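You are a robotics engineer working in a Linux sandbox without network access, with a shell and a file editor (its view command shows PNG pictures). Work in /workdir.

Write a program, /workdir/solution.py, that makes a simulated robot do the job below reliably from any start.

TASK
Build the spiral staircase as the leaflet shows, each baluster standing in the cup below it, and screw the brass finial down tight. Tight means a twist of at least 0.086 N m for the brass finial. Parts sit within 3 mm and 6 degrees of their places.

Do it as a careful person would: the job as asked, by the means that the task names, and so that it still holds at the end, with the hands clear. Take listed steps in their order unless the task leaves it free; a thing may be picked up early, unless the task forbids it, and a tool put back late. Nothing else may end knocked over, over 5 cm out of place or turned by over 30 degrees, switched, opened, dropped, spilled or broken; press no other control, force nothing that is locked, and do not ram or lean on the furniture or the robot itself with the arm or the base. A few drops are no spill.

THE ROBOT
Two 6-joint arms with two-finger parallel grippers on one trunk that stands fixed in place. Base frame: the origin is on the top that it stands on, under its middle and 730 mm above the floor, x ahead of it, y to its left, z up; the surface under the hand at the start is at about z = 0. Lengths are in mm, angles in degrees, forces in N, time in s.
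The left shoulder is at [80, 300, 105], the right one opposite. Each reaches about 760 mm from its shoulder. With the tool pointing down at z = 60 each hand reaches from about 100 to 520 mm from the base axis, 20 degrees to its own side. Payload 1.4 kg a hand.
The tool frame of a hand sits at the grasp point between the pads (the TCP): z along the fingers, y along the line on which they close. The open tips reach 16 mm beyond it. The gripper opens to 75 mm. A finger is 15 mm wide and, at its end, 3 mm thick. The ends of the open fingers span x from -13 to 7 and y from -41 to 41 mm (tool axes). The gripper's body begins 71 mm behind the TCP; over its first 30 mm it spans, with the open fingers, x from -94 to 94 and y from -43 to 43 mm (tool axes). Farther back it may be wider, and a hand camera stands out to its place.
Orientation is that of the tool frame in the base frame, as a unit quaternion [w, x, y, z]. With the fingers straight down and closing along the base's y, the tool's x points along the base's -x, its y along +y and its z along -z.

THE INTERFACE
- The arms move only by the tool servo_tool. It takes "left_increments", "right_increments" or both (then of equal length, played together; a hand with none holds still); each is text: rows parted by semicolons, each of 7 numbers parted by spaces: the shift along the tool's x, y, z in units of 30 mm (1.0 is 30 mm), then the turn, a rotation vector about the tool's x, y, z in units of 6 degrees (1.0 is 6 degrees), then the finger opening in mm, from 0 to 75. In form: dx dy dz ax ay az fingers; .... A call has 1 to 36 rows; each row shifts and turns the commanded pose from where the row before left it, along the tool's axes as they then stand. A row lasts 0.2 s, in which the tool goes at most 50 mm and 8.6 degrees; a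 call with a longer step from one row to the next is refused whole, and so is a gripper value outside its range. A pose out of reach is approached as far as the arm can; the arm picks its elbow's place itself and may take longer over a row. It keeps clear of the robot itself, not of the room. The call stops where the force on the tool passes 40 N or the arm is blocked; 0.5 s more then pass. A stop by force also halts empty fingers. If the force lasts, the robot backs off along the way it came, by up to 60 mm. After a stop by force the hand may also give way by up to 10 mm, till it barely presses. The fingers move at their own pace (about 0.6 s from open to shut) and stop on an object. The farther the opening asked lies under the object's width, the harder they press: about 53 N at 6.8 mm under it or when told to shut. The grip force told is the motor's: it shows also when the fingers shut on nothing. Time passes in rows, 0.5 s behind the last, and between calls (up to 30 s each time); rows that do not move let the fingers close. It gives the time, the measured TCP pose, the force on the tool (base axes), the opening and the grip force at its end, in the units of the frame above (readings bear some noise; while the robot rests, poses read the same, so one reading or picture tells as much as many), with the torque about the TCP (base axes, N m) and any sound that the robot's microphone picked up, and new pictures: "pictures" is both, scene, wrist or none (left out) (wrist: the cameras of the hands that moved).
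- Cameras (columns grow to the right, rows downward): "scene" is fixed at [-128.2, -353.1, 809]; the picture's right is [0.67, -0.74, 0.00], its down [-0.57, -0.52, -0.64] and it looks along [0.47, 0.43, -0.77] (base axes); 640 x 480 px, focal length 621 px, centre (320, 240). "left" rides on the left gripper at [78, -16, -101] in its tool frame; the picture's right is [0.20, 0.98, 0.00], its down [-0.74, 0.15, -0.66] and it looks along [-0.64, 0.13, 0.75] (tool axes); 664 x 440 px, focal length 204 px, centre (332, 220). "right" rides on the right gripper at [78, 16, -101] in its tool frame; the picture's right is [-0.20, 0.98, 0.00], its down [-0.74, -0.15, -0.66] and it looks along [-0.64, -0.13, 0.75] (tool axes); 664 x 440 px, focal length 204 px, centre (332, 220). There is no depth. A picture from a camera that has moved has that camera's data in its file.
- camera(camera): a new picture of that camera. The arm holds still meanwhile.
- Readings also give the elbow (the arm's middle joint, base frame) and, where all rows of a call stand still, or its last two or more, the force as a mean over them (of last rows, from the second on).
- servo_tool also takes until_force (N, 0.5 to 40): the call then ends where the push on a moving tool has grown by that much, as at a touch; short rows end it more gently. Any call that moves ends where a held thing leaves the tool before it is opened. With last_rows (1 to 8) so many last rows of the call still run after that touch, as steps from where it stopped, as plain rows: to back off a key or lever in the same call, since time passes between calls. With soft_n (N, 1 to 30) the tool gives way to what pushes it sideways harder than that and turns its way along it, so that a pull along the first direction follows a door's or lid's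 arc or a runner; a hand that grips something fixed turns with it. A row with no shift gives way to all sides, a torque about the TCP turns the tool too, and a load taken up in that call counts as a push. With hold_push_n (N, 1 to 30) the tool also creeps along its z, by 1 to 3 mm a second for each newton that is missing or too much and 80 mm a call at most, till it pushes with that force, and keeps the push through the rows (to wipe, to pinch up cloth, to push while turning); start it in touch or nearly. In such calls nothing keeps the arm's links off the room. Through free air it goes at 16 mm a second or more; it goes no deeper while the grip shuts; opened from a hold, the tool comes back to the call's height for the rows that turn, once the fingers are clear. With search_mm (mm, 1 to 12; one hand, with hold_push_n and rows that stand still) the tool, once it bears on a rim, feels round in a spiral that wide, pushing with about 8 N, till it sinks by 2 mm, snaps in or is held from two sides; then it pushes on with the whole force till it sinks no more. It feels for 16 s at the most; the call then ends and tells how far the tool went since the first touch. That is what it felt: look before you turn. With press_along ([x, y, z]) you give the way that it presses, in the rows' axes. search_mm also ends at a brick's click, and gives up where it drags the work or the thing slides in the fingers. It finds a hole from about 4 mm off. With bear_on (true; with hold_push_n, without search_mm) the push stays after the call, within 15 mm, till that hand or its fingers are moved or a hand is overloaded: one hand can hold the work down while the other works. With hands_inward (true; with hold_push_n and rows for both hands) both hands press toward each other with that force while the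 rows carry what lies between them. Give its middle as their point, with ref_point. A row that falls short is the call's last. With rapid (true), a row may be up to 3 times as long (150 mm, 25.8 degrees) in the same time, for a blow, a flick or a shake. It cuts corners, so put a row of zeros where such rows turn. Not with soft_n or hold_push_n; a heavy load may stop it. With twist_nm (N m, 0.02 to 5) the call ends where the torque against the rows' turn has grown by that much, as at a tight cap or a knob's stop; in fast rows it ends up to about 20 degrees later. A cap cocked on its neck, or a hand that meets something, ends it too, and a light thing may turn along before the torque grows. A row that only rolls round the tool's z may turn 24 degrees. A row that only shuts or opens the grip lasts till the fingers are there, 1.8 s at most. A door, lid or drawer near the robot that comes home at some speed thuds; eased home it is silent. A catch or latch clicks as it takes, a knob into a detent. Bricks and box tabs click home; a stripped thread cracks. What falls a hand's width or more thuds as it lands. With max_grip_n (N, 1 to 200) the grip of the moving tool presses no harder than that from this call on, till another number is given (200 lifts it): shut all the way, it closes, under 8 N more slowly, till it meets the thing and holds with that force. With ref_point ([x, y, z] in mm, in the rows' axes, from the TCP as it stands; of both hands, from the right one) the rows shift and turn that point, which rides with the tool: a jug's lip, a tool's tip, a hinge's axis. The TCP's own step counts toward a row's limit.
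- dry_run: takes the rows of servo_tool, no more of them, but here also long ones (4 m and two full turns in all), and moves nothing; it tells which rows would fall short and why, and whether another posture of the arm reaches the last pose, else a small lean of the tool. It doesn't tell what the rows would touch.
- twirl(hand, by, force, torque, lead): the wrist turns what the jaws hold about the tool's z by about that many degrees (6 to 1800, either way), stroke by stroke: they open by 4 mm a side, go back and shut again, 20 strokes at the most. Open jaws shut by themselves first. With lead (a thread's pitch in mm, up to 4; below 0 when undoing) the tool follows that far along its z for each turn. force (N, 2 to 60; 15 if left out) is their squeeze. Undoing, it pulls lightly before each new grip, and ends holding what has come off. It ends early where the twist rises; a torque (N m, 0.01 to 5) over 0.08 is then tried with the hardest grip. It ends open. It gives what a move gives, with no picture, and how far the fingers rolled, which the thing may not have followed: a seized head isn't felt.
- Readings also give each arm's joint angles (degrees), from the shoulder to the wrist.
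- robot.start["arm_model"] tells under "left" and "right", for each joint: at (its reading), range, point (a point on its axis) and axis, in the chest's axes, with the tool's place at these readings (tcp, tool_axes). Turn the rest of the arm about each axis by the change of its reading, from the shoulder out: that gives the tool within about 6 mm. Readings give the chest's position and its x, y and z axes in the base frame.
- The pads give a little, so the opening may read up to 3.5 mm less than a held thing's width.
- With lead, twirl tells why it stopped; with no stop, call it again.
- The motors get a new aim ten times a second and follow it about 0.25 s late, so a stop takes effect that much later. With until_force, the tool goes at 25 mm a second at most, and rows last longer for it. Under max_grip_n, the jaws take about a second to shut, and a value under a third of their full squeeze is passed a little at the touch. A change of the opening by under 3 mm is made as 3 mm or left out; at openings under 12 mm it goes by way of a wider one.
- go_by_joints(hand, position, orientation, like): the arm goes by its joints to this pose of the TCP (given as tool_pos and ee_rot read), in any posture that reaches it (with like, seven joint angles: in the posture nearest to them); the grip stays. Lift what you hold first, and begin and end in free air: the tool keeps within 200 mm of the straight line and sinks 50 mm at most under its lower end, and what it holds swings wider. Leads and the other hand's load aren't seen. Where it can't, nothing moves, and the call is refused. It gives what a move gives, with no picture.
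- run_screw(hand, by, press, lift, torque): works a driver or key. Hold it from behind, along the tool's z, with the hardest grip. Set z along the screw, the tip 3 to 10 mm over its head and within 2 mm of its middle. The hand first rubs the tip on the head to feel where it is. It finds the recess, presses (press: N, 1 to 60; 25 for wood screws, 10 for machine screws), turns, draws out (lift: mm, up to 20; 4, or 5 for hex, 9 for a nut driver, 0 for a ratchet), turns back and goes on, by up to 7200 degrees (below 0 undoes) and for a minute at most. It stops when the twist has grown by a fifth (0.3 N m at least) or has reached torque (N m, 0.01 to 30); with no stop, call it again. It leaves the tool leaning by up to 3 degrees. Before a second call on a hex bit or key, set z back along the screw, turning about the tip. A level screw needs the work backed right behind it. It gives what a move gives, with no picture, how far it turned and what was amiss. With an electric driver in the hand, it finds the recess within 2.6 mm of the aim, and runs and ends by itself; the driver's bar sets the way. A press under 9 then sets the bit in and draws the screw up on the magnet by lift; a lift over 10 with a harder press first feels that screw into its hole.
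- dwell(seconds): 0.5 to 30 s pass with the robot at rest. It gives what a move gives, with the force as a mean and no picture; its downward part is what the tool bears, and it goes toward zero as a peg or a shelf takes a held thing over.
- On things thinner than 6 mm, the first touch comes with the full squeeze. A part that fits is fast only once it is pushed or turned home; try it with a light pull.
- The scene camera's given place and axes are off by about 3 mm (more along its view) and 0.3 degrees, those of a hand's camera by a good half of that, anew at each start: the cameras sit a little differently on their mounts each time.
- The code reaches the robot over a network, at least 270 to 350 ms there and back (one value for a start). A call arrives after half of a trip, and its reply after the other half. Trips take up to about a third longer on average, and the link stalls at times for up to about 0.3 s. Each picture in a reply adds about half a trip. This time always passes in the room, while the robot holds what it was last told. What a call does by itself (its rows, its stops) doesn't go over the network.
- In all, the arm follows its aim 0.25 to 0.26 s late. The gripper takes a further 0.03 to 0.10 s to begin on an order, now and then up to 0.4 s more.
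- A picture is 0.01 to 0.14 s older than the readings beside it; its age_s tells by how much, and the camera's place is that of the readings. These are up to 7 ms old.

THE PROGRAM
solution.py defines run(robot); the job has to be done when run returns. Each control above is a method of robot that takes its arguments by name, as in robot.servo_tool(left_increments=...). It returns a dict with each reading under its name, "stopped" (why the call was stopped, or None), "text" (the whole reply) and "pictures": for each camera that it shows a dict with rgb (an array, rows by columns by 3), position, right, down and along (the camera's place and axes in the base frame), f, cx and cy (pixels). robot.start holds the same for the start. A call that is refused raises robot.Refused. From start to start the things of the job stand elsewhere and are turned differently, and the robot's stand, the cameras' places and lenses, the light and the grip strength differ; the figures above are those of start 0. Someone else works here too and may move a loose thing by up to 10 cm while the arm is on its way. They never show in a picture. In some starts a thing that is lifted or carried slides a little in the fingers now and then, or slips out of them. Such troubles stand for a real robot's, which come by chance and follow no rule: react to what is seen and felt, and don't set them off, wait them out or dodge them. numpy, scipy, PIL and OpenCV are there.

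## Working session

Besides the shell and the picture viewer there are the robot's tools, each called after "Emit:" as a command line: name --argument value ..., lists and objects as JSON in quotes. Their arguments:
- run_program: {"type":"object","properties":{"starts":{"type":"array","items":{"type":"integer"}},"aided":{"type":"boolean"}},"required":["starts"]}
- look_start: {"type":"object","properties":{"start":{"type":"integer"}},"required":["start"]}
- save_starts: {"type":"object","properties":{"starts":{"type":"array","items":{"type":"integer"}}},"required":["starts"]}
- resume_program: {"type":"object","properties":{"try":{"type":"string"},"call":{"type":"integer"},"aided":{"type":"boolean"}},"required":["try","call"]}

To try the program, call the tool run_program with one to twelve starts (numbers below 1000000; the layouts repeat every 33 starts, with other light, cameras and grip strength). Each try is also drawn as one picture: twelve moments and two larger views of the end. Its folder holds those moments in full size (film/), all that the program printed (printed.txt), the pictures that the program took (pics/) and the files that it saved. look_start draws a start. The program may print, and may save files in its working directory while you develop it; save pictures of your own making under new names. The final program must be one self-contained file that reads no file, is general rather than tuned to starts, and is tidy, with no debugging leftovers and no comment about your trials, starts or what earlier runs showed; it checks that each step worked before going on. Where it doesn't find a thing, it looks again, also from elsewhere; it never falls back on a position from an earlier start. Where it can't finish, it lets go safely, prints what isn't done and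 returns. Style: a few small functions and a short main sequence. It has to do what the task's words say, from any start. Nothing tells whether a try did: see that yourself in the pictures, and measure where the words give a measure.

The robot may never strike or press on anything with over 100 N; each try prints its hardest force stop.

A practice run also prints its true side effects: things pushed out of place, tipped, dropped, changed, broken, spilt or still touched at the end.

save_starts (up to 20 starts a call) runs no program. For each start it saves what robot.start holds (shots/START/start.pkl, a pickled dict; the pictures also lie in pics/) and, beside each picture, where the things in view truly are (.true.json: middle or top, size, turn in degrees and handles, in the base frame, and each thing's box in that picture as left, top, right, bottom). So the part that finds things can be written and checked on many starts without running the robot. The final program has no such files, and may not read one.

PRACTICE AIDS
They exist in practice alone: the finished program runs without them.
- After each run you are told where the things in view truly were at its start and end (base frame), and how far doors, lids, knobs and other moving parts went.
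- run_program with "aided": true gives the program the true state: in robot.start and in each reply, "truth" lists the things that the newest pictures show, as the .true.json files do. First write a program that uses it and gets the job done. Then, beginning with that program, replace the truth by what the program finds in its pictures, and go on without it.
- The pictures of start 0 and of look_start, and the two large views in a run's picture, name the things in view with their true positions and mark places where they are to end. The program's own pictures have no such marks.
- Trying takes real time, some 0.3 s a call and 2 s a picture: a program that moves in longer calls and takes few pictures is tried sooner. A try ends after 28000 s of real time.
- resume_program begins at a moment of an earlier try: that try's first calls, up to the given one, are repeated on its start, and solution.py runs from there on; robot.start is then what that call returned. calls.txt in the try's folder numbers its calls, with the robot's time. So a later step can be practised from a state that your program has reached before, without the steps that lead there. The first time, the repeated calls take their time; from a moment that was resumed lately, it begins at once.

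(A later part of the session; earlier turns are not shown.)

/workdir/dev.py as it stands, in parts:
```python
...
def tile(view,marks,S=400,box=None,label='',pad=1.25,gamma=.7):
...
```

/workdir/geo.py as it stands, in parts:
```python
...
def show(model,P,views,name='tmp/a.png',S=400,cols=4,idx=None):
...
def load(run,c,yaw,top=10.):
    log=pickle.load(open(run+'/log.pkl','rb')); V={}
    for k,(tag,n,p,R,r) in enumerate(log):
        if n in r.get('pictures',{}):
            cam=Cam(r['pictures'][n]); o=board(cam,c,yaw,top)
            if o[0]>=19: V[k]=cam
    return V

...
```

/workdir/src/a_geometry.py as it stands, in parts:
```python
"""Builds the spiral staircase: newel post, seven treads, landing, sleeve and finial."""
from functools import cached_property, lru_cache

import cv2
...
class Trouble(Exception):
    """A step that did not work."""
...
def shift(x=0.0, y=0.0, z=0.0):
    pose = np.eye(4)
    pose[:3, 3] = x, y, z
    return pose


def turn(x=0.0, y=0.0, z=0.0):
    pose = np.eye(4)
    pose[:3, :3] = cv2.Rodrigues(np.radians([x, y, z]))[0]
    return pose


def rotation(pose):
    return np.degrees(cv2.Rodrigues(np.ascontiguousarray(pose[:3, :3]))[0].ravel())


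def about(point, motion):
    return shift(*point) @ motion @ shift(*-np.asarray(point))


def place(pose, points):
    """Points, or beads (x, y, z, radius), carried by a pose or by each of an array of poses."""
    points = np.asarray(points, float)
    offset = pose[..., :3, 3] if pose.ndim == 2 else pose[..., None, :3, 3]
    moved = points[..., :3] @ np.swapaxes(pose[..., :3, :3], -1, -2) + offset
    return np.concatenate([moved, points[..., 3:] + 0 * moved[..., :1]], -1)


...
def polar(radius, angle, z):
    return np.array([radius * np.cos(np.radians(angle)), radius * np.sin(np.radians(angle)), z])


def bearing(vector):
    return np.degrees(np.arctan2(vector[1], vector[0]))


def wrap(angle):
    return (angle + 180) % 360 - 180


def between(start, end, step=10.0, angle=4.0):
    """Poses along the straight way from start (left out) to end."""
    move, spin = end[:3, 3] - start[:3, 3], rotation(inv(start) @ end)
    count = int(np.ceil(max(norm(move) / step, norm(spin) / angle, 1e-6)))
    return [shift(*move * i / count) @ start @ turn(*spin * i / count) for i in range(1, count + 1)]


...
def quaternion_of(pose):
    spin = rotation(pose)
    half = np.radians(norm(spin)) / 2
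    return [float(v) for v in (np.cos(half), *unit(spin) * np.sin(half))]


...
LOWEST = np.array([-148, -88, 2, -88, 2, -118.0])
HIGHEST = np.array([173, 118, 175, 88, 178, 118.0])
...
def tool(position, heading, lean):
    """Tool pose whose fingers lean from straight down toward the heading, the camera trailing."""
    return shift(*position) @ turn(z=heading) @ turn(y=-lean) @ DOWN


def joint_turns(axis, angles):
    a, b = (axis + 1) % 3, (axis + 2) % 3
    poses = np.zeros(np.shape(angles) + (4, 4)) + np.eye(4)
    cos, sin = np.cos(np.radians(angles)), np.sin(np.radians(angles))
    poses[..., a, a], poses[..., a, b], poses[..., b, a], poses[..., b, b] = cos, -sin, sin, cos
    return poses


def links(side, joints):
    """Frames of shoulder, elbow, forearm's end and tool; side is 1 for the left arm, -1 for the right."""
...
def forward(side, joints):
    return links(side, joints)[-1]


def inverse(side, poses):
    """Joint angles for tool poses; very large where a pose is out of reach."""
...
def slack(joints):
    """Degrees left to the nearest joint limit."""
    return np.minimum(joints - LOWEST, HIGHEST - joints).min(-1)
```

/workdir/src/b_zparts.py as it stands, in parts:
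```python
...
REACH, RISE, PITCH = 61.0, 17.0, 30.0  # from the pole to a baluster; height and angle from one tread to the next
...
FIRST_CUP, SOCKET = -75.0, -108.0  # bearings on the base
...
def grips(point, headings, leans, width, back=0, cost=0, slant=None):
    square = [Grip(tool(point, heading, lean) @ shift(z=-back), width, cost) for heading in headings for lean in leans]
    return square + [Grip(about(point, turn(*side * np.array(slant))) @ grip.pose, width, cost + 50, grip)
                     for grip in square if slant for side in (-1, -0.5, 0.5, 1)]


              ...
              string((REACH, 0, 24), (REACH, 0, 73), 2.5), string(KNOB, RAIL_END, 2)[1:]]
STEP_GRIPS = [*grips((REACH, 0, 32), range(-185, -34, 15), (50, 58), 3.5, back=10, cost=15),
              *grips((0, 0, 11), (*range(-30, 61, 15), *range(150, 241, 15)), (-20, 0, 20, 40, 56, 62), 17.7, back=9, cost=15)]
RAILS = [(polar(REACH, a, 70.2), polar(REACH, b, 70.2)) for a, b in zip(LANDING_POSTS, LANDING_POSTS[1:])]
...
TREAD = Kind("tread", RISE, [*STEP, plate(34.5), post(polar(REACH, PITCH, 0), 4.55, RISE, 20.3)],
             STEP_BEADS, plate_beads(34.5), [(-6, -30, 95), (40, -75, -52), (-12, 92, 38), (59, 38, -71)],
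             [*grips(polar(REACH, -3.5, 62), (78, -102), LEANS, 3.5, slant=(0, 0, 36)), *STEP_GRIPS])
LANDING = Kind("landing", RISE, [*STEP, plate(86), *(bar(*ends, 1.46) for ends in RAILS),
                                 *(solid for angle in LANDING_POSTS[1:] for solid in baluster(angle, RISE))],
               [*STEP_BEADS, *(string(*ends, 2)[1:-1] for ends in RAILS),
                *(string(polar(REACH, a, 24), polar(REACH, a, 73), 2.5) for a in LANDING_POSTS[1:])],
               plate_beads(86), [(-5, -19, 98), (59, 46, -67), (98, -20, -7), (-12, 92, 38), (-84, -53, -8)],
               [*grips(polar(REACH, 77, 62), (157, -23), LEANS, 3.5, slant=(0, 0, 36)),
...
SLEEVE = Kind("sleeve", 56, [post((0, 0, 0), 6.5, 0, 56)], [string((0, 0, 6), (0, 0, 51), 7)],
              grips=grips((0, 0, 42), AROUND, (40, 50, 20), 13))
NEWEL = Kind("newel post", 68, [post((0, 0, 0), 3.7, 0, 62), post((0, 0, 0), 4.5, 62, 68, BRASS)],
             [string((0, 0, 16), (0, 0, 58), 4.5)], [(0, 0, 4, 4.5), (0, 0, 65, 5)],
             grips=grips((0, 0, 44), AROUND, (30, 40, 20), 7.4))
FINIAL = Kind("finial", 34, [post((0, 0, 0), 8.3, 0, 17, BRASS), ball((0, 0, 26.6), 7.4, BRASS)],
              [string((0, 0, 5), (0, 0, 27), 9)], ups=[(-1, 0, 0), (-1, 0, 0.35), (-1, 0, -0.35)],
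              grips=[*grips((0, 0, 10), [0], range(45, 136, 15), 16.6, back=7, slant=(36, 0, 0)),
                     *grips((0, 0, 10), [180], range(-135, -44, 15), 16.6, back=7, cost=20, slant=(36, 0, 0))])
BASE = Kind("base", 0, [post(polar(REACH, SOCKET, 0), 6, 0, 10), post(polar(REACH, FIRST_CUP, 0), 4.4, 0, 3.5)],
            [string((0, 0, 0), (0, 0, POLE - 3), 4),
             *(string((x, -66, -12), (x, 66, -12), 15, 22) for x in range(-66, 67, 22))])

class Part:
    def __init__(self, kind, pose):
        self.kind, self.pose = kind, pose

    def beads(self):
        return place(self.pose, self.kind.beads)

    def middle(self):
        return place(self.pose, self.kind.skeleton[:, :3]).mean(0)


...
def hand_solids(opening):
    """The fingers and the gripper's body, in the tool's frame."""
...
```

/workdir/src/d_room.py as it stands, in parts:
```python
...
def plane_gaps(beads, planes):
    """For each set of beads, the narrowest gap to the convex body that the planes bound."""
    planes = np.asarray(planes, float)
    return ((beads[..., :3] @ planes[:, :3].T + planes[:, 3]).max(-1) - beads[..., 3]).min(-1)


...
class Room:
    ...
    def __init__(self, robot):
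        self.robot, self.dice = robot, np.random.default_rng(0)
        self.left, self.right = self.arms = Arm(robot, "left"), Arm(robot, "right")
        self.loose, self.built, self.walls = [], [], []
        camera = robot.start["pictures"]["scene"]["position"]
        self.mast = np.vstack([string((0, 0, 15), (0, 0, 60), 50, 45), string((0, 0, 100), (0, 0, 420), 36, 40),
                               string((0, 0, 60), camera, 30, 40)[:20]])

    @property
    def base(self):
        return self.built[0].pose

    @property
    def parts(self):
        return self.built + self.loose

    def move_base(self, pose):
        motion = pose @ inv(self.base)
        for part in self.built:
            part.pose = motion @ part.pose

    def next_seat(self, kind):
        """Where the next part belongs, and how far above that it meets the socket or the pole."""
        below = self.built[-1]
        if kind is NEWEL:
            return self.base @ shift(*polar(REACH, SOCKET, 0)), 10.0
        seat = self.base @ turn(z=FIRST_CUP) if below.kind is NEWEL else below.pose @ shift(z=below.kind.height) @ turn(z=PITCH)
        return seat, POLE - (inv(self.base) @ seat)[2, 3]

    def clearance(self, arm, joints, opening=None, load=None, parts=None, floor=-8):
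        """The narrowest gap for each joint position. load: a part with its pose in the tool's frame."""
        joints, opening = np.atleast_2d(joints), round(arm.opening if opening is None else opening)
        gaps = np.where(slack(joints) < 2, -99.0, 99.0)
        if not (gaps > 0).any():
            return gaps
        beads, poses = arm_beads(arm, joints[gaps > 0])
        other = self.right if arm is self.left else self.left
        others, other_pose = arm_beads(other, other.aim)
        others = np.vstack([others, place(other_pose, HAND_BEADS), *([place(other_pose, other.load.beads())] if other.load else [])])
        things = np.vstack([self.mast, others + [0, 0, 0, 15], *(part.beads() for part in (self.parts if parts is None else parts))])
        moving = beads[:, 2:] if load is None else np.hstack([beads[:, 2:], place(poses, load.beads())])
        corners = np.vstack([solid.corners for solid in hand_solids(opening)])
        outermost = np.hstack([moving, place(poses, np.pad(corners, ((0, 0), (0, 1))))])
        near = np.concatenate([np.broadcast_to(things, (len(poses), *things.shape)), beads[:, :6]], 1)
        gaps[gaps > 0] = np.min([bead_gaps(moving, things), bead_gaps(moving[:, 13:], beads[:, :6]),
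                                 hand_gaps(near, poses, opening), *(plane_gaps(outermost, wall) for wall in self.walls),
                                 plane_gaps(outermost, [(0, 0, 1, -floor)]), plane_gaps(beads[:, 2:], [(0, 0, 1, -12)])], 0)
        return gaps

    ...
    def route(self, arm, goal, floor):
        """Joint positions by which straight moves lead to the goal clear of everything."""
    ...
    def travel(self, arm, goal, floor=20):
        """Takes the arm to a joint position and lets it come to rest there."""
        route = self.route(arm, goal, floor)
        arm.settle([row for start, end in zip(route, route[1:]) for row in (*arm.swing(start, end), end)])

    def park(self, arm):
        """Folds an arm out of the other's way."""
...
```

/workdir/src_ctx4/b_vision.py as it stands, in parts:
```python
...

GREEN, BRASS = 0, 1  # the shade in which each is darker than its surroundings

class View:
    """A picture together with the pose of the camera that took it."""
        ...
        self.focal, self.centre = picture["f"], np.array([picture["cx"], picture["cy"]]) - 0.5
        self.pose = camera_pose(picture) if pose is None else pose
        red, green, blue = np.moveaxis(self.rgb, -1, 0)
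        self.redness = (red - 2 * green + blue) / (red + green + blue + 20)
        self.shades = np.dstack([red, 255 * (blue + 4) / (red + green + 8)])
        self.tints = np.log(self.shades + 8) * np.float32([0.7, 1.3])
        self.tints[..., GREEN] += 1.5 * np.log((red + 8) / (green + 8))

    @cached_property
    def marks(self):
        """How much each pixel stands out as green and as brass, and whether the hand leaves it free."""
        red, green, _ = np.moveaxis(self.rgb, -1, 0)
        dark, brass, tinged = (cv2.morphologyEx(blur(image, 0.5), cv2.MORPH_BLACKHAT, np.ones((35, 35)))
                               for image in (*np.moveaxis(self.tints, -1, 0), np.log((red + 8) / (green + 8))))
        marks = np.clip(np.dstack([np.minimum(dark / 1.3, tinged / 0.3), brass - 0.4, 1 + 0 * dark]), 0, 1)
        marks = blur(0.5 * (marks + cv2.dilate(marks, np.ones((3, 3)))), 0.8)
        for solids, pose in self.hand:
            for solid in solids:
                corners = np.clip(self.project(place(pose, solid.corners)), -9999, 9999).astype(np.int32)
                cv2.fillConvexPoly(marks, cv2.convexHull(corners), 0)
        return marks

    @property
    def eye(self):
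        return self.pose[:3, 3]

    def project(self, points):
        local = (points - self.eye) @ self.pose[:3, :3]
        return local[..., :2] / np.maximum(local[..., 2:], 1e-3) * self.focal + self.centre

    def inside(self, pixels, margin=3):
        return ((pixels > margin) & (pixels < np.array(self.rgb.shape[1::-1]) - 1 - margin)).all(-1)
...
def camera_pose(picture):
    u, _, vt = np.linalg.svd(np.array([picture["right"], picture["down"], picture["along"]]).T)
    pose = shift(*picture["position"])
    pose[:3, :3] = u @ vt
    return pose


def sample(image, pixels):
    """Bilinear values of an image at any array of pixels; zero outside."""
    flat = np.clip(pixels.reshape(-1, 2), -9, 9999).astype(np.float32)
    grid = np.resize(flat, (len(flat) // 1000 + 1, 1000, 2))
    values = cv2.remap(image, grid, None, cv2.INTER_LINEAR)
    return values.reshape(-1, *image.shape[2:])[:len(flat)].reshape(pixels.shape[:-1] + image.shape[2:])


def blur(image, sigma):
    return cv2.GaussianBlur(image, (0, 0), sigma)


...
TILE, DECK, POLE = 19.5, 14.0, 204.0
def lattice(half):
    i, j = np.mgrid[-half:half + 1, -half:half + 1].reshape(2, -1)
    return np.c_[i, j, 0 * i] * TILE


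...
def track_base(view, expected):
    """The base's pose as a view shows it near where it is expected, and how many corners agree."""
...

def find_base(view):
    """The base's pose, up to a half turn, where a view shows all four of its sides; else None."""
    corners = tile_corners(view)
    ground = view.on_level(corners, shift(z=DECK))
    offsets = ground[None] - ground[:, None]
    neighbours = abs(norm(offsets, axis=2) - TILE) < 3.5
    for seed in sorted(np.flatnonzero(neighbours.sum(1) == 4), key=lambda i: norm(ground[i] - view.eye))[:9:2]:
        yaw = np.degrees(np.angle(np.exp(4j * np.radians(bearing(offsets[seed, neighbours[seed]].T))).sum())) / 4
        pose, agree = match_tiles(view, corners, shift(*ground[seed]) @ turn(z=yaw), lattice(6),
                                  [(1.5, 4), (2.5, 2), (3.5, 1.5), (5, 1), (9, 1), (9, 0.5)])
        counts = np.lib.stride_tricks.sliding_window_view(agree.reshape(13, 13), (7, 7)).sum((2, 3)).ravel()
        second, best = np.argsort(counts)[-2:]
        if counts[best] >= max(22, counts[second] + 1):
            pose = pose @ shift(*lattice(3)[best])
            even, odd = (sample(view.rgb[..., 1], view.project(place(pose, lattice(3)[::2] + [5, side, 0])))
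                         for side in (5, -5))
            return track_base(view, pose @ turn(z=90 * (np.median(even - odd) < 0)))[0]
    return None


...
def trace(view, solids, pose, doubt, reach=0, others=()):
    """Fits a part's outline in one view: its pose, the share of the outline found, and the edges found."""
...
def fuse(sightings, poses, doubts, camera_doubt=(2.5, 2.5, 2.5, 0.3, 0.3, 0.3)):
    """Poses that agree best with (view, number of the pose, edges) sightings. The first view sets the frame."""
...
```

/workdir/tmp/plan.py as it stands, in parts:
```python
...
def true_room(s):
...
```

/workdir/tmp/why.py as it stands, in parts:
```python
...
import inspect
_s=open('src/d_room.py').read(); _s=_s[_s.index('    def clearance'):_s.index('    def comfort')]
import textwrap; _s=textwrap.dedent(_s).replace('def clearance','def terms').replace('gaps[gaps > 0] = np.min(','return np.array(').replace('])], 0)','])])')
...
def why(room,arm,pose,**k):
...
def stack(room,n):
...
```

```bash
cd /workdir && python3 - <<'E'
p='src/b_vision.py'; s=open(p).read()
s=s.replace("GREEN, BRASS = 0, 1  # the shade in which each is darker than its surroundings","GREEN, BRASS, WOOD, FREE = range(4)  # layers of a picture")
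a=s.index('    @cached_property'); b=s.index('    @property\n    def eye')
s=s[:a]+'''    @cached_property
    def marks(self):
        """How much each pixel stands out as green or brass, looks like wood, and is left free by the hand."""
        red, green, blue = np.moveaxis(self.rgb + 8, -1, 0)
        dark, brass, tinged = (cv2.morphologyEx(blur(image, 0.5), cv2.MORPH_BLACKHAT, np.ones((35, 35)))
                               for image in (*np.moveaxis(self.tints, -1, 0), np.log(red / green)))
        marks = np.clip(np.dstack([np.minimum(dark / 1.3, tinged / 0.3), brass - 0.4]), 0, 1)
        marks = blur(0.5 * (marks + cv2.dilate(marks, np.ones((3, 3)))), 0.8)
        marks = np.dstack([marks, np.clip(np.log(red / blue), 0, 0.55), np.ones_like(red)])
        for solids, pose in self.hand:
            for solid in solids:
                corners = np.clip(self.project(place(pose, solid.corners)), -9999, 9999).astype(np.int32)
                cv2.fillConvexPoly(marks, cv2.convexHull(corners), (0, 0, 0, 0))
        return marks

'''+s[b:]
s=s.replace('''def find_base(view):''','''def tile_edges(view, expected):
    """The tiles near where they are expected, in the form in which `trace` gives edges, or None."""
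    pose, count = track_base(view, expected)
    points, normals = lattice(2).repeat(4, 0), np.tile([[1, 0], [0, 1], [-1, 0], [0, -1]], (25, 1))
    return (points, view.project(place(pose, points)), normals) if count >= 10 else None


def find_base(view):''')
open(p,'w').write(s)

p='src/b_zparts.py'; s=open(p).read()
s=s.replace("grips((REACH, 0, 32), range(-185, -34, 15)","grips((REACH, 0, 34), range(-185, -34, 15)")
s=s.replace("(-20, 0, 20, 40, 56, 62), 17.7, back=9, cost=15)]","(-20, 0, 20, 40, 56, 62), 17.7, back=9, cost=15),\n              *grips((58.4, -12.4, 60), (-12, 168), range(-20, 61, 10), 28.4, cost=30)]")
s=s.replace('''    def __init__(self, kind, pose):
        self.kind, self.pose = kind, pose
''','''    def __init__(self, kind, pose, lost=False):
        self.kind, self.pose, self.lost = kind, pose, lost
''')
s=s.replace('''class Part:''','''ORDER = [NEWEL, *[TREAD] * 7, LANDING, SLEEVE, FINIAL]


class Part:''').replace("22))])\n\n\nORDER","22))])\nORDER")
open(p,'w').write(s)

p='src/d_room.py'; s=open(p).read()
s=s.replace("plane_gaps(outermost, [(0, 0, 1, -floor)])","plane_gaps(outermost[:, 9:], [(0, 0, 1, -floor)])")
s=s.replace('''        route = self.route(arm, goal, floor)
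''','''        route = self.route(arm, goal, floor)
        arm.anchor()
''')
open(p,'w').write(s)
E
cat > src/c_arm.py <<'E'
# ---------------------------------------------------------------- arms

FRICTION = np.array([0.45, 0.75, 1.0, 1.1, 0.7, 0.7])  # degrees by which each joint trails its command
SHAKE = FRICTION * [1, 1, -1, 1, 1, 1]


class Arm:
    """One arm. Poses are true ones: `bias` corrects the joint readings, `stand` the place of its foot."""

    def __init__(self, robot, name):
        self.robot, self.name, self.side = robot, name, 1 if name == "left" else -1
        self.root = np.array([60, 300 * self.side, 0])
        self.reply, self.opening = robot.start, 75.0
        self.load = self.hold = None  # the part in the hand, with its pose in the tool's frame, and the grip on it
        self.bias, self.stand, self.droop = np.zeros(6), np.eye(4), np.zeros(6)
        self.aim = self.sent = self.reading()
        self.mount = self.given_mount = inv(self.pose()) @ camera_pose(robot.start["pictures"][name])

    def reading(self):
        return np.delete(self.reply[self.name + "_joint angles"], 2)

    def width(self):
        return self.reply[self.name + "_opening"]

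    def holding(self):
        return self.hold is not None and max(1.2, self.hold.width - 4) < self.width() < self.hold.width + 4

    def frames(self, joints):
        return [self.stand @ frame for frame in links(self.side, joints + self.bias)]

    def pose(self):
        return self.frames(self.reading())[-1]

    def goal(self):
        return self.frames(self.aim)[-1]

    def solve(self, poses):
        return inverse(self.side, inv(self.stand) @ poses) - self.bias

    def anchor(self):
        """Ties the robot's commanded pose to the aim kept here."""
        self.sent, self.droop = np.clip(self.aim, LOWEST + 0.5, HIGHEST - 0.5), np.zeros(6)
        pose = forward(self.side, self.sent)
        self.reply = self.robot.go_by_joints(hand=self.name, position=pose[:3, 3].tolist(), orientation=quaternion_of(pose))

    def follow(self, path, **options):
        """Moves through joint positions, one to a row."""
        for first in range(0, len(path), 36):
            part = np.array(path[first:first + 36])
            sent = np.clip(part - self.droop, LOWEST + 0.5, HIGHEST - 0.5)
            poses = forward(self.side, [self.sent, *sent])
            rows = [[*step[:3, 3] / 30, *rotation(step) / 6, self.opening] for step in inv(poses[:-1]) @ poses[1:]]
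            text = ";".join(" ".join(f"{value:.6f}" for value in row) for row in rows)
            self.reply = self.robot.servo_tool(**{self.name + "_increments": text}, **options)
            self.aim, self.sent = part[-1], sent[-1]
            if self.reply["stopped"] or any("reach" in key for key in self.reply):
                self.aim = self.sent = self.reading()
                raise Trouble(f"the {self.name} arm was stopped: {self.reply['stopped'] or 'out of reach'}")
            if self.load and not self.holding():
                raise Trouble(f"the {self.load.kind.name} has slipped from the {self.name} hand")

    def swing(self, start, end, step=35.0):
        """The rows of a straight way in joint space."""
        for count in range(1, 200):
            path = np.linspace(start, end, count + 1)
            poses = forward(self.side, path)
            if all(norm(move[:3, 3]) <= step and norm(rotation(move)) <= 7 for move in inv(poses[:-1]) @ poses[1:]):
                break
        return list(path[1:])

    def rows(self, poses):
        path = self.solve(poses)
        if slack(path).min() < 0:
            raise Trouble(f"the {self.name} arm cannot reach a pose")
        return list(path)

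    def line(self, pose, step=10.0, angle=4.0):
        """The rows of a straight way in space."""
        return self.rows(between(self.goal(), pose, step, angle))

    def settle(self, path=(), strength=1.5):
        """Follows the path, then frees the joints from their friction with a fading shake."""
        end = path[-1] if len(path) else self.aim
        sizes = np.repeat(np.linspace(strength, 0.6, 6) * (-1) ** np.arange(6), 2)
        self.follow([*path, *(end + size * SHAKE for size in sizes), end])

    def tremble(self, path, strength=1.2):
        """Follows the path with a light shake, which keeps the joints from sticking."""
        self.settle([q + strength * (-1) ** (i // 2) * SHAKE for i, q in enumerate(path)] + [path[-1]], strength)

    def reach(self, pose):
        """Goes straight to a pose through free air, and makes up for the sag of the joints there."""
        self.settle(self.line(pose))
        for _ in range(2):
            if norm((self.pose() - pose)[:3, 3]) > 2:
                self.droop = np.clip(self.droop + 0.7 * (self.reading() - self.aim), -1.5, 1.5)
                self.settle()

    def grip(self, opening, force=200):
        self.opening = opening
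        self.follow([self.aim], max_grip_n=force)

    def look(self):
        view = View(self.robot.camera(camera=self.name)["pictures"][self.name])
        view.arm, view.joints, view.opening = self, self.reading(), round(self.width())
        return self.place_view(view)

    def place_view(self, view):
        pose = self.frames(view.joints)[-1]
        view.pose, view.hand = pose @ self.mount, [(hand_solids(view.opening), pose)]
        return view


def calibrate(arm, sightings, bases):
    """Corrects an arm's model by its (joints, base in the camera, index into bases) sightings.

    The first pose of the base stays as it is. Gives the others refined, and how badly it all agrees."""
    joints, seen, indices = (np.array(column) for column in zip(*sightings))
    doubt = np.r_[np.repeat([2.5, 1.5, 0.2, 20, 1], [6, 3, 3, 3, 2]), np.tile([30, 30, 2, 1, 1, 10], len(bases) - 1)]

    def apply(x):
        arm.bias, arm.mount = x[:6].copy(), arm.given_mount @ shift(*x[6:9]) @ turn(*x[9:12])
        arm.stand = shift(*x[12:15]) @ about(arm.root, turn(*x[15:17]))
        return np.array([bases[0], *(base @ shift(*by[:3]) @ turn(*by[3:]) for base, by in zip(bases[1:], x[17:].reshape(-1, 6)))])

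    def misses(x):
        poses = apply(x)[indices] @ inv(arm.mount @ seen)
        return np.r_[np.ravel(arm.solve(poses) - joints) / 0.15, x / doubt]

    fit = least_squares(misses, 0 * doubt, loss="soft_l1", x_scale=doubt, max_nfev=40)
    return list(apply(fit.x)), fit.cost


E
cat > src/e_find.py <<'E'
# ---------------------------------------------------------------- finding things in pictures

def presence(views, points, layer, doubt=0.2):
    """How well the views agree that there is something of a colour at each point."""
    total = 0
    for view in views:
        weight = np.minimum(1.5 * view.focal / norm(points - view.eye, axis=-1, keepdims=True), 1.2) ** 2
        total = total + weight * sample(view.marks, view.project(points))
    return total[..., layer] / (total[..., FREE] + doubt)


def woodiness(views, xs, ys):
    """How much like bare wood a rectangle of the table top looks, as rows of equal x."""
    return presence(views, np.stack(np.meshgrid(xs, ys, [0.0], indexing="ij"), -1)[:, :, 0], WOOD, 0.01)


def steepest(places, profile):
    """Where a profile falls most."""
    return places[6 + np.argmax(np.convolve(profile, np.repeat([-1, 1], 6), "valid"))]


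def find_walls(views, base=None):
    """The wall at the left and, round the base, the two leaflets and the other kit, as convex bodies."""
    ys = np.arange(330.0, 1000, 4)
    across = woodiness(views, np.arange(120.0, 420, 10), ys).mean(0)
    walls = [[(0, -1, 0, ys[np.argmax(np.cumsum(across - np.percentile(across, 90) + 0.2))] - 8)]]
    if base is not None:
        x, y = base[:2, 3]
        xs = np.arange(x + 60, x + 290, 3)
        foot = min(steepest(xs, woodiness(views, xs, y + np.arange(side, side + 100, 5)).mean(1)) for side in (-80, 60)) - 5
        ys = np.arange(y + 30, y - 290, -3)
        end = steepest(ys, -woodiness(views, foot + np.arange(15, 40, 4), ys).mean(0))
        ys = np.arange(end - 100, end - 280, -4)
        kit = steepest(ys, woodiness(views, foot - np.arange(150, 290, 8), ys).mean(0))
        face = (-1, 0, 0.22, foot)
        walls += [[face, (0, -1, 0, end - 5), (0, 0, 1, -275)], [face, (0, 1, 0, 55 - kit)],
                  *([(0, 1, 0, aside - kit), (-1, 0, 0, foot - front), (0, 0, 1, -height)]
                    for aside, front, height in ((0, 310, 20), (8, 125, 88), (150, 310, 155)))]
    return walls


def see_base(view, built):
    """The base's pose in a view, told from its half turn by the green things on it; or None."""
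    pose = find_base(view)
    if pose is None:
        return None
    greens = np.vstack([polar(REACH, SOCKET, 6), polar(REACH, FIRST_CUP, 2),
                        *(place(inv(built[0].pose) @ part.pose, part.kind.skeleton[:, :3]) for part in built[1:4])])
    poses = np.array([pose, pose @ turn(z=180)])
    scores = presence([view], place(poses, greens), GREEN, 0.01).mean(1)
    return poses[scores.argmax()] if np.ptp(scores) > 0.2 else None


def levelled(base):
    """The base's pose, set flat on the table unless it clearly is not."""
    flat = shift(*base[:2, 3], DECK) @ turn(z=bearing(base[:3, 0]))
    return flat if base[2, 2] > np.cos(np.radians(1.2)) else base


def spots(views, middle, extent, kind, height):
    """The places at some height over the table where a part's colour shows most."""
    steps = np.arange(-extent, extent, 3.0)
    grid = np.stack(np.meshgrid(middle[0] + steps, middle[1] + steps, [height]), -1)[:, :, 0]
    found = blur(presence(views, grid, kind.colour), 1)
    peaks = (found == cv2.dilate(found, np.ones((9, 9)))) & (found > 0.15)
    return grid[peaks][np.argsort(-found[peaks])]


def match(views, kind, origin, rests):
    """The pose near an origin in which a part's skeleton lies best on its colour, and how well."""
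    poses = np.array([shift(*origin) @ joint_turns(2, np.arange(0, 360, 8)) @ rest for rest in rests]).reshape(-1, 4, 4)
    dice = np.random.default_rng(0)
    for size in (1, 1, 0.7, 0.5, 0.3, 0):
        scores = presence(views, place(poses, kind.skeleton[:, :3]), kind.colour).mean(1)
        best = poses[np.argsort(-scores)[:4]]
        poses = np.array([*best, *(shift(*dice.normal(0, [2, 2, 1.5]) * size) @ pose
                                   @ about(kind.skeleton[0, :3], turn(*dice.normal(0, 3.5 * size, 3) * [1, 1, not kind.round]))
                                   for pose in best for _ in range(40 * (size > 0)))])
    return best[0], scores.max()


def verify(views, kind, pose, others=()):
    """Refines a pose by the outline in the nearest views; also tells what share of the outline they show."""
    middle = place(pose, kind.skeleton[:, :3])
    clear = [sample(view.marks, view.project(middle))[:, FREE].mean() ** 3 / norm(view.eye - middle[0]) for view in views]
    fits = [(view, *trace(view, kind.solids, pose, [3] * 6, 6, others)) for view in np.take(views, np.argsort(clear)[:-6:-1])]
    fits = [fit for fit in sorted(fits, key=lambda fit: -fit[2])[:3] if fit[2] > 0.2]
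    if len(fits) < 2:
        return pose, 0.0
    pose = fuse([(view, 0, edges) for view, _, _, edges in fits], [pose], [[4, 4, 4, 5, 5, 5]])[0]
    return pose, np.mean([fit[2] for fit in fits])


def find_parts(room, views, middle, extent, fallen=False):
    """Adds to the room those of the missing parts that the views show. fallen: they may lie on any side."""
    def taken(points):
        known = np.vstack([part.beads() for part in room.parts])
        return (norm(points[:, None, :3] - known[:, :3], axis=2) < known[:, 3] + 3).any(1)

    for kind in (LANDING, TREAD, SLEEVE, NEWEL, FINIAL):
        standing = kind in (SLEEVE, NEWEL) and not fallen
        rests = kind.rests if fallen else kind.rests[:1] if standing else kind.rests[1:] if kind is FINIAL else kind.rests[:2]
        places = spots(views, middle, extent, kind, 35 if standing else 10) if room.missing(kind) else np.empty((0, 3))
        outside = np.min([plane_gaps(np.pad(places, ((0, 0), (0, 1)))[:, None], wall) for wall in room.walls], 0) > 0
        places = places[outside & ~taken(places)][:8 if kind.round else 26]
        guesses = [match(views, kind, [*spot[:2], 2], rests) for spot in places]
        fits = [(*verify(views, kind, pose), score) for pose, score in guesses if score > (0.65 if kind is FINIAL else 0.3)]
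        for pose, share, score in sorted(fits, key=lambda fit: -fit[1] - fit[2] / 2):
            if room.missing(kind) and share > (0.42 if kind is FINIAL else 0.62) and taken(place(pose, kind.skeleton)).mean() < 0.4:
                room.loose.append(Part(kind, pose))


E
cat > src/f_survey.py <<'E'
# ---------------------------------------------------------------- looking round

HIGH = 75.0  # the hand keeps above this while it is not known where everything lies


def viewpoints(room, arm, target, near, far, floor):
    """Joint positions from which an arm's camera sees a point past its own fingers."""
    poses = []
    for heading, lean, across, below, distance in room.dice.uniform([-70, 0, -25, 8, near], [70, 75, 25, 22, far], (900, 5)):
        hand = tool((0, 0, 0), bearing(target - arm.root) + heading, lean)
        seen = arm.mount[:3, 3] + (turn(x=across) @ turn(y=-below))[:3, 2] * distance
        poses.append(shift(*target - place(hand, seen)) @ hand)
    joints = arm.solve(poses)
    return joints[(room.clearance(arm, joints, load=arm.load, floor=floor) > 28) & (slack(joints) > 4)]


def tour(room, arm, part, count):
    """Views of the place of a part from postures as unlike each other as can be."""
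    visited = [arm.aim]
    for _ in range(count):
        choices = viewpoints(room, arm, part.pose[:3, 3], 170, 400 if arm is room.left else 480, HIGH)
        if len(choices):
            visited.append(choices[np.argmax(norm(choices[:, None] - np.array(visited), axis=2).min(1))])
            with suppress(Trouble):
                room.travel(arm, visited[-1], HIGH)
                yield arm.look()


def sweep(room, arm, azimuths, views):
    """Looks over the table from close to an arm's foot, minding the wall as it comes into view."""
    for azimuth in azimuths:
        room.walls = find_walls(views)
        goal = arm.solve(tool(arm.root + polar(160, azimuth, 195), azimuth, 12))
        with suppress(Trouble):
            if room.clearance(arm, goal)[0] > 20:
                room.travel(arm, goal, 150)
                views.append(arm.look())
    room.park(arm)


def study(room, arm, views, count):
    """Calibrates an arm on the base's tiles. The base may be moved meanwhile."""
    sightings, bases, cost = [], [room.base], 0.0
    earlier = [view for view in views if view.arm is arm and arm is room.left]
    for view in chain(earlier, tour(room, arm, room.built[0], 2 * count)):
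        views += [view] * (view not in views)
        seen = see_base(arm.place_view(view), room.built)
        if seen is not None:
            sighting, before = (view.joints, inv(view.pose) @ seen), cost
            moved = calibrate(arm, [*sightings, (*sighting, len(bases))], [*bases, seen])
            stayed = calibrate(arm, [*sightings, (*sighting, len(bases) - 1)], bases)
            bases, cost = moved if moved[1] + 15 < stayed[1] else stayed
            sightings.append((*sighting, len(bases) - 1))
            room.move_base(levelled(calibrate(arm, sightings, bases)[0][-1]))
        if len(sightings) >= count:
            break
    room.park(arm)
    if len(sightings) < 2 and arm is room.left:
        raise Trouble("the left camera does not make out the base")


def rise(arm):
    """Lifts a hand straight up, then draws it in over everything."""
    arm.anchor()
    position = arm.pose()[:3, 3]
    outward = bearing(position - arm.root)
    arm.follow(arm.line(tool([*position[:2], 140], bearing(-arm.pose()[:3, 0]), 5)))
    arm.grip(20)
    arm.follow(arm.line(tool([*position[:2], 270], outward, 38), 25))
    arm.follow(arm.line(tool(arm.root + polar(180, outward, 270), outward, 38), 25))


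def survey(room):
    """Finds the base, what stands round it and the loose parts, and calibrates both arms."""
    views = [room.scene(), room.left.look(), room.right.look()]
    for arm in room.arms:
        rise(arm)
    sweep(room, room.left, (0, 35, 70, -35, -70), views)
    sweep(room, room.right, (60, 25, -10), views)
    base = next((seen for view in views for seen in [see_base(view, [])] if seen is not None), None)
    if base is None:
        raise Trouble("the base is nowhere to be seen")
    room.built.append(Part(BASE, shift(*base[:2, 3], DECK) @ turn(z=bearing(base[:3, 0]))))
    views = views[1:]
    for arm, count in ((room.left, 10), (room.right, 5)):
        room.walls = find_walls([view.arm.place_view(view) for view in views], room.base)
        study(room, arm, views, count)
    room.walls = find_walls([view.arm.place_view(view) for view in views], room.base)
    for corner in ((250, -250), (-220, -50), (0, 220), (-150, -300), (0, 0)):
        find_parts(room, views, room.base[:2, 3], 450)
        if not any(room.missing(kind) for kind in ORDER):
            break
        views += look_round(room, Part(BASE, shift(*corner) @ room.base), 3)


def look_round(room, part, count):
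    """Views of the place of a part by a free hand: the left one, if that gets near enough."""
    views = []
    for arm in room.arms:
        if not arm.load and len(views) < count and (arm is room.right or norm(part.pose[:3, 3] - arm.root) < 600):
            arm.grip(20)
            views += tour(room, arm, part, count)
            room.park(arm)
    return views


def search(room, kind, last):
    """Looks for a missing part: on the pole, round where it last was, then all over the table."""
    for extent, corner in ((180, None), (450, (-200, 0)), (450, (0, -250)), (450, (0, 220)), (450, (220, -250))):
        place_ = Part(kind, shift(*last[:2]) if corner is None else shift(*corner) @ room.base)
        views = look_round(room, place_, 5)
        if views and kind is ORDER[len(room.built) - 1]:
            pose, _ = match(views, kind, room.next_seat(kind)[0][:3, 3], kind.rests[:1])
            pose, share = verify(views, kind, pose, [(part.kind.solids, part.pose) for part in room.built[-4:]])
            room.loose += [Part(kind, pose)] * (share > 0.62)
        for fallen in (False, True) if views else ():
            find_parts(room, views, place_.pose[:2, 3], extent, fallen)
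        if not room.missing(kind):
            return
    raise Trouble(f"a {kind.name} is nowhere to be seen")


def relocate(room):
    """Finds the base anew."""
    for attempt in range(3):
        for view in [*look_round(room, room.built[0], 2), room.scene()]:
            seen = see_base(view, room.built)
            if seen is not None and (view.hand or attempt):
                return room.move_base(levelled(seen))
    raise Trouble("the base is nowhere to be seen")


E
python3 - <<'E'
p='/workdir/src/a_geometry.py'; s=open(p).read()
s=s.replace("from functools import cached_property, lru_cache\n","from contextlib import suppress\nfrom functools import cached_property, lru_cache\nfrom itertools import chain\n"); open(p,'w').write(s)
p='/workdir/src/d_room.py'; s=open(p).read()
s=s.replace('''    def move_base(self''','''    def missing(self, kind):
        known = [*self.parts, *(arm.load for arm in self.arms if arm.load)]
        return ORDER.count(kind) - sum(part.kind is kind for part in known)

    def scene(self):
        return View(self.robot.camera(camera="scene")["pictures"]["scene"])

    def move_base(self''')
open(p,'w').write(s)
E
cat > tmp/t4.py <<'E'
exec(open('tmp/why.py').read())
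for s in map(int,sys.argv[1:]):
    E,tb=views(s); V=[e['view'] for e in E if e['tag']!='scene']; room=true_room(s); T=room.loose; room.loose=[]; room.built[0].pose=tb; t0=time.time()
    y0=round((tb[1,3]-120)/100)*100+120
    W=find_walls(V,tb); room.walls=W; W0=find_walls([e['view'] for e in E if e['tag']=='scene']+V[:1])
    sb=[(b is not None and round(wrap(bearing(b[:3,0])-bearing(tb[:3,0])))) for v in V if find_base(v) is not None for b in [see_base(v,[])]]
    find_parts(room,V,tb[:2,3],450)
    err=[(p.kind.name[:2],round(min([norm(p.middle()-q.middle()) for q in T if q.kind is p.kind]+[999]))) for p in room.loose]
    print(s,'wall',W[0][0][3]-y0,W0[0][0][3]-y0,'foot',W[1][0][3],'end',round(W[1][1][3]-y0),'kit',round(-W[3][0][3]-y0),sb,'missing',[k.name for k in set(ORDER) if room.missing(k)],[e for e in err if e[1]>4],round(time.time()-t0),flush=True)
E
export OMP_NUM_THREADS=1 OPENBLAS_NUM_THREADS=1; (python3 tmp/t4.py 0 1 6 7 12 17 > tmp/p0.txt & python3 tmp/t4.py 20 25 26 28 31 > tmp/p1.txt; wait); cat tmp/p0.txt tmp/p1.txt
```

```text
0 wall 334.0 338.0 foot 518.0 end -153 kit -320 [0, 0, 0, 0, 0, 0, 0, 0, 0, 0, 0, 0, 0, 0, 0, 0, 0, 0, 0] missing ['tread'] [('ne', 5)] 20
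1 wall 334.0 338.0 foot 515.0 end -183 kit -326 [0, 0, 180, 0, 0, False, 0, 0, -22, -22, -22, -22, -22, -22, -22, -20] missing [] [('tr', 5), ('tr', 16), ('sl', 5), ('fi', 8)] 20
6 wall 330.0 334.0 foot 523.0 end -121 kit -328 [0, 0, 0, 0, 0, 0, 0, 0, 0, 0, 0, 0, 0, 0] missing ['tread'] [('tr', 6), ('tr', 9), ('tr', 22), ('sl', 999), ('ne', 999), ('fi', 9)] 17
7 wall 334.0 342.0 foot 532.0 end -148 kit -315 [0, 0, 0, 0, 0, 0, 0, 0, 0, 0, 0, 0, 0, 0, 0, 0, 0, 0, 0] missing ['tread'] [] 18
12 wall 334.0 330.0 foot 519.0 end -174 kit -317 [0, False, 0, 0, 0, 0, 0, 0, 0, 0, 0, 0, 0, 0, 0, False, 0, 0, 0] missing [] [] 17
17 wall 382.0 386.0 foot 505.0 end -86 kit -269 [0, 0, 0, 0, 0, 0, 0, 0, 0, 0, 0, 0, 0, 0, 0, 0, 0, 0, 0, 0] missing [] [('tr', 280)] 20
20 wall 334.0 330.0 foot 531.0 end -208 kit -327 [2, 2, 2, 0, False, 0, 0, 0, 0, 0, 0, 0, 0, 0, 0, 0, False] missing ['tread'] [('ne', 5), ('fi', 5)] 18
25 wall 330.0 322.0 foot 531.0 end -275 kit -462 [0, 0, 0, 0, 0, 0, 0, 0, 0, 0, 0, 0, 0, 0, 0, 0] missing ['tread'] [('sl', 999), ('ne', 5)] 17
26 wall 334.0 342.0 foot 470.0 end -144 kit -319 [0, 0, 0, 0, 0, 0, 0, 0, 0, 0, 0, 0, 0, -1, 0, 0, 0] missing ['tread', 'newel post'] [('tr', 7)] 18
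28 wall 334.0 322.0 foot 524.0 end -229 kit -348 [0, 0, 0, 0, 0, 0, 0, 0, 0, 0, 0, 0, 0, 0, 0, 0] missing ['tread'] [('tr', 5), ('ne', 6)] 15
31 wall 334.0 334.0 foot 528.0 end -168 kit -315 [0, 0, 0, 0, 0, 0, 0, 0, 0, 0, 0, 0, 0, 0, 0] missing ['tread'] [('ne', 7)] 17
```

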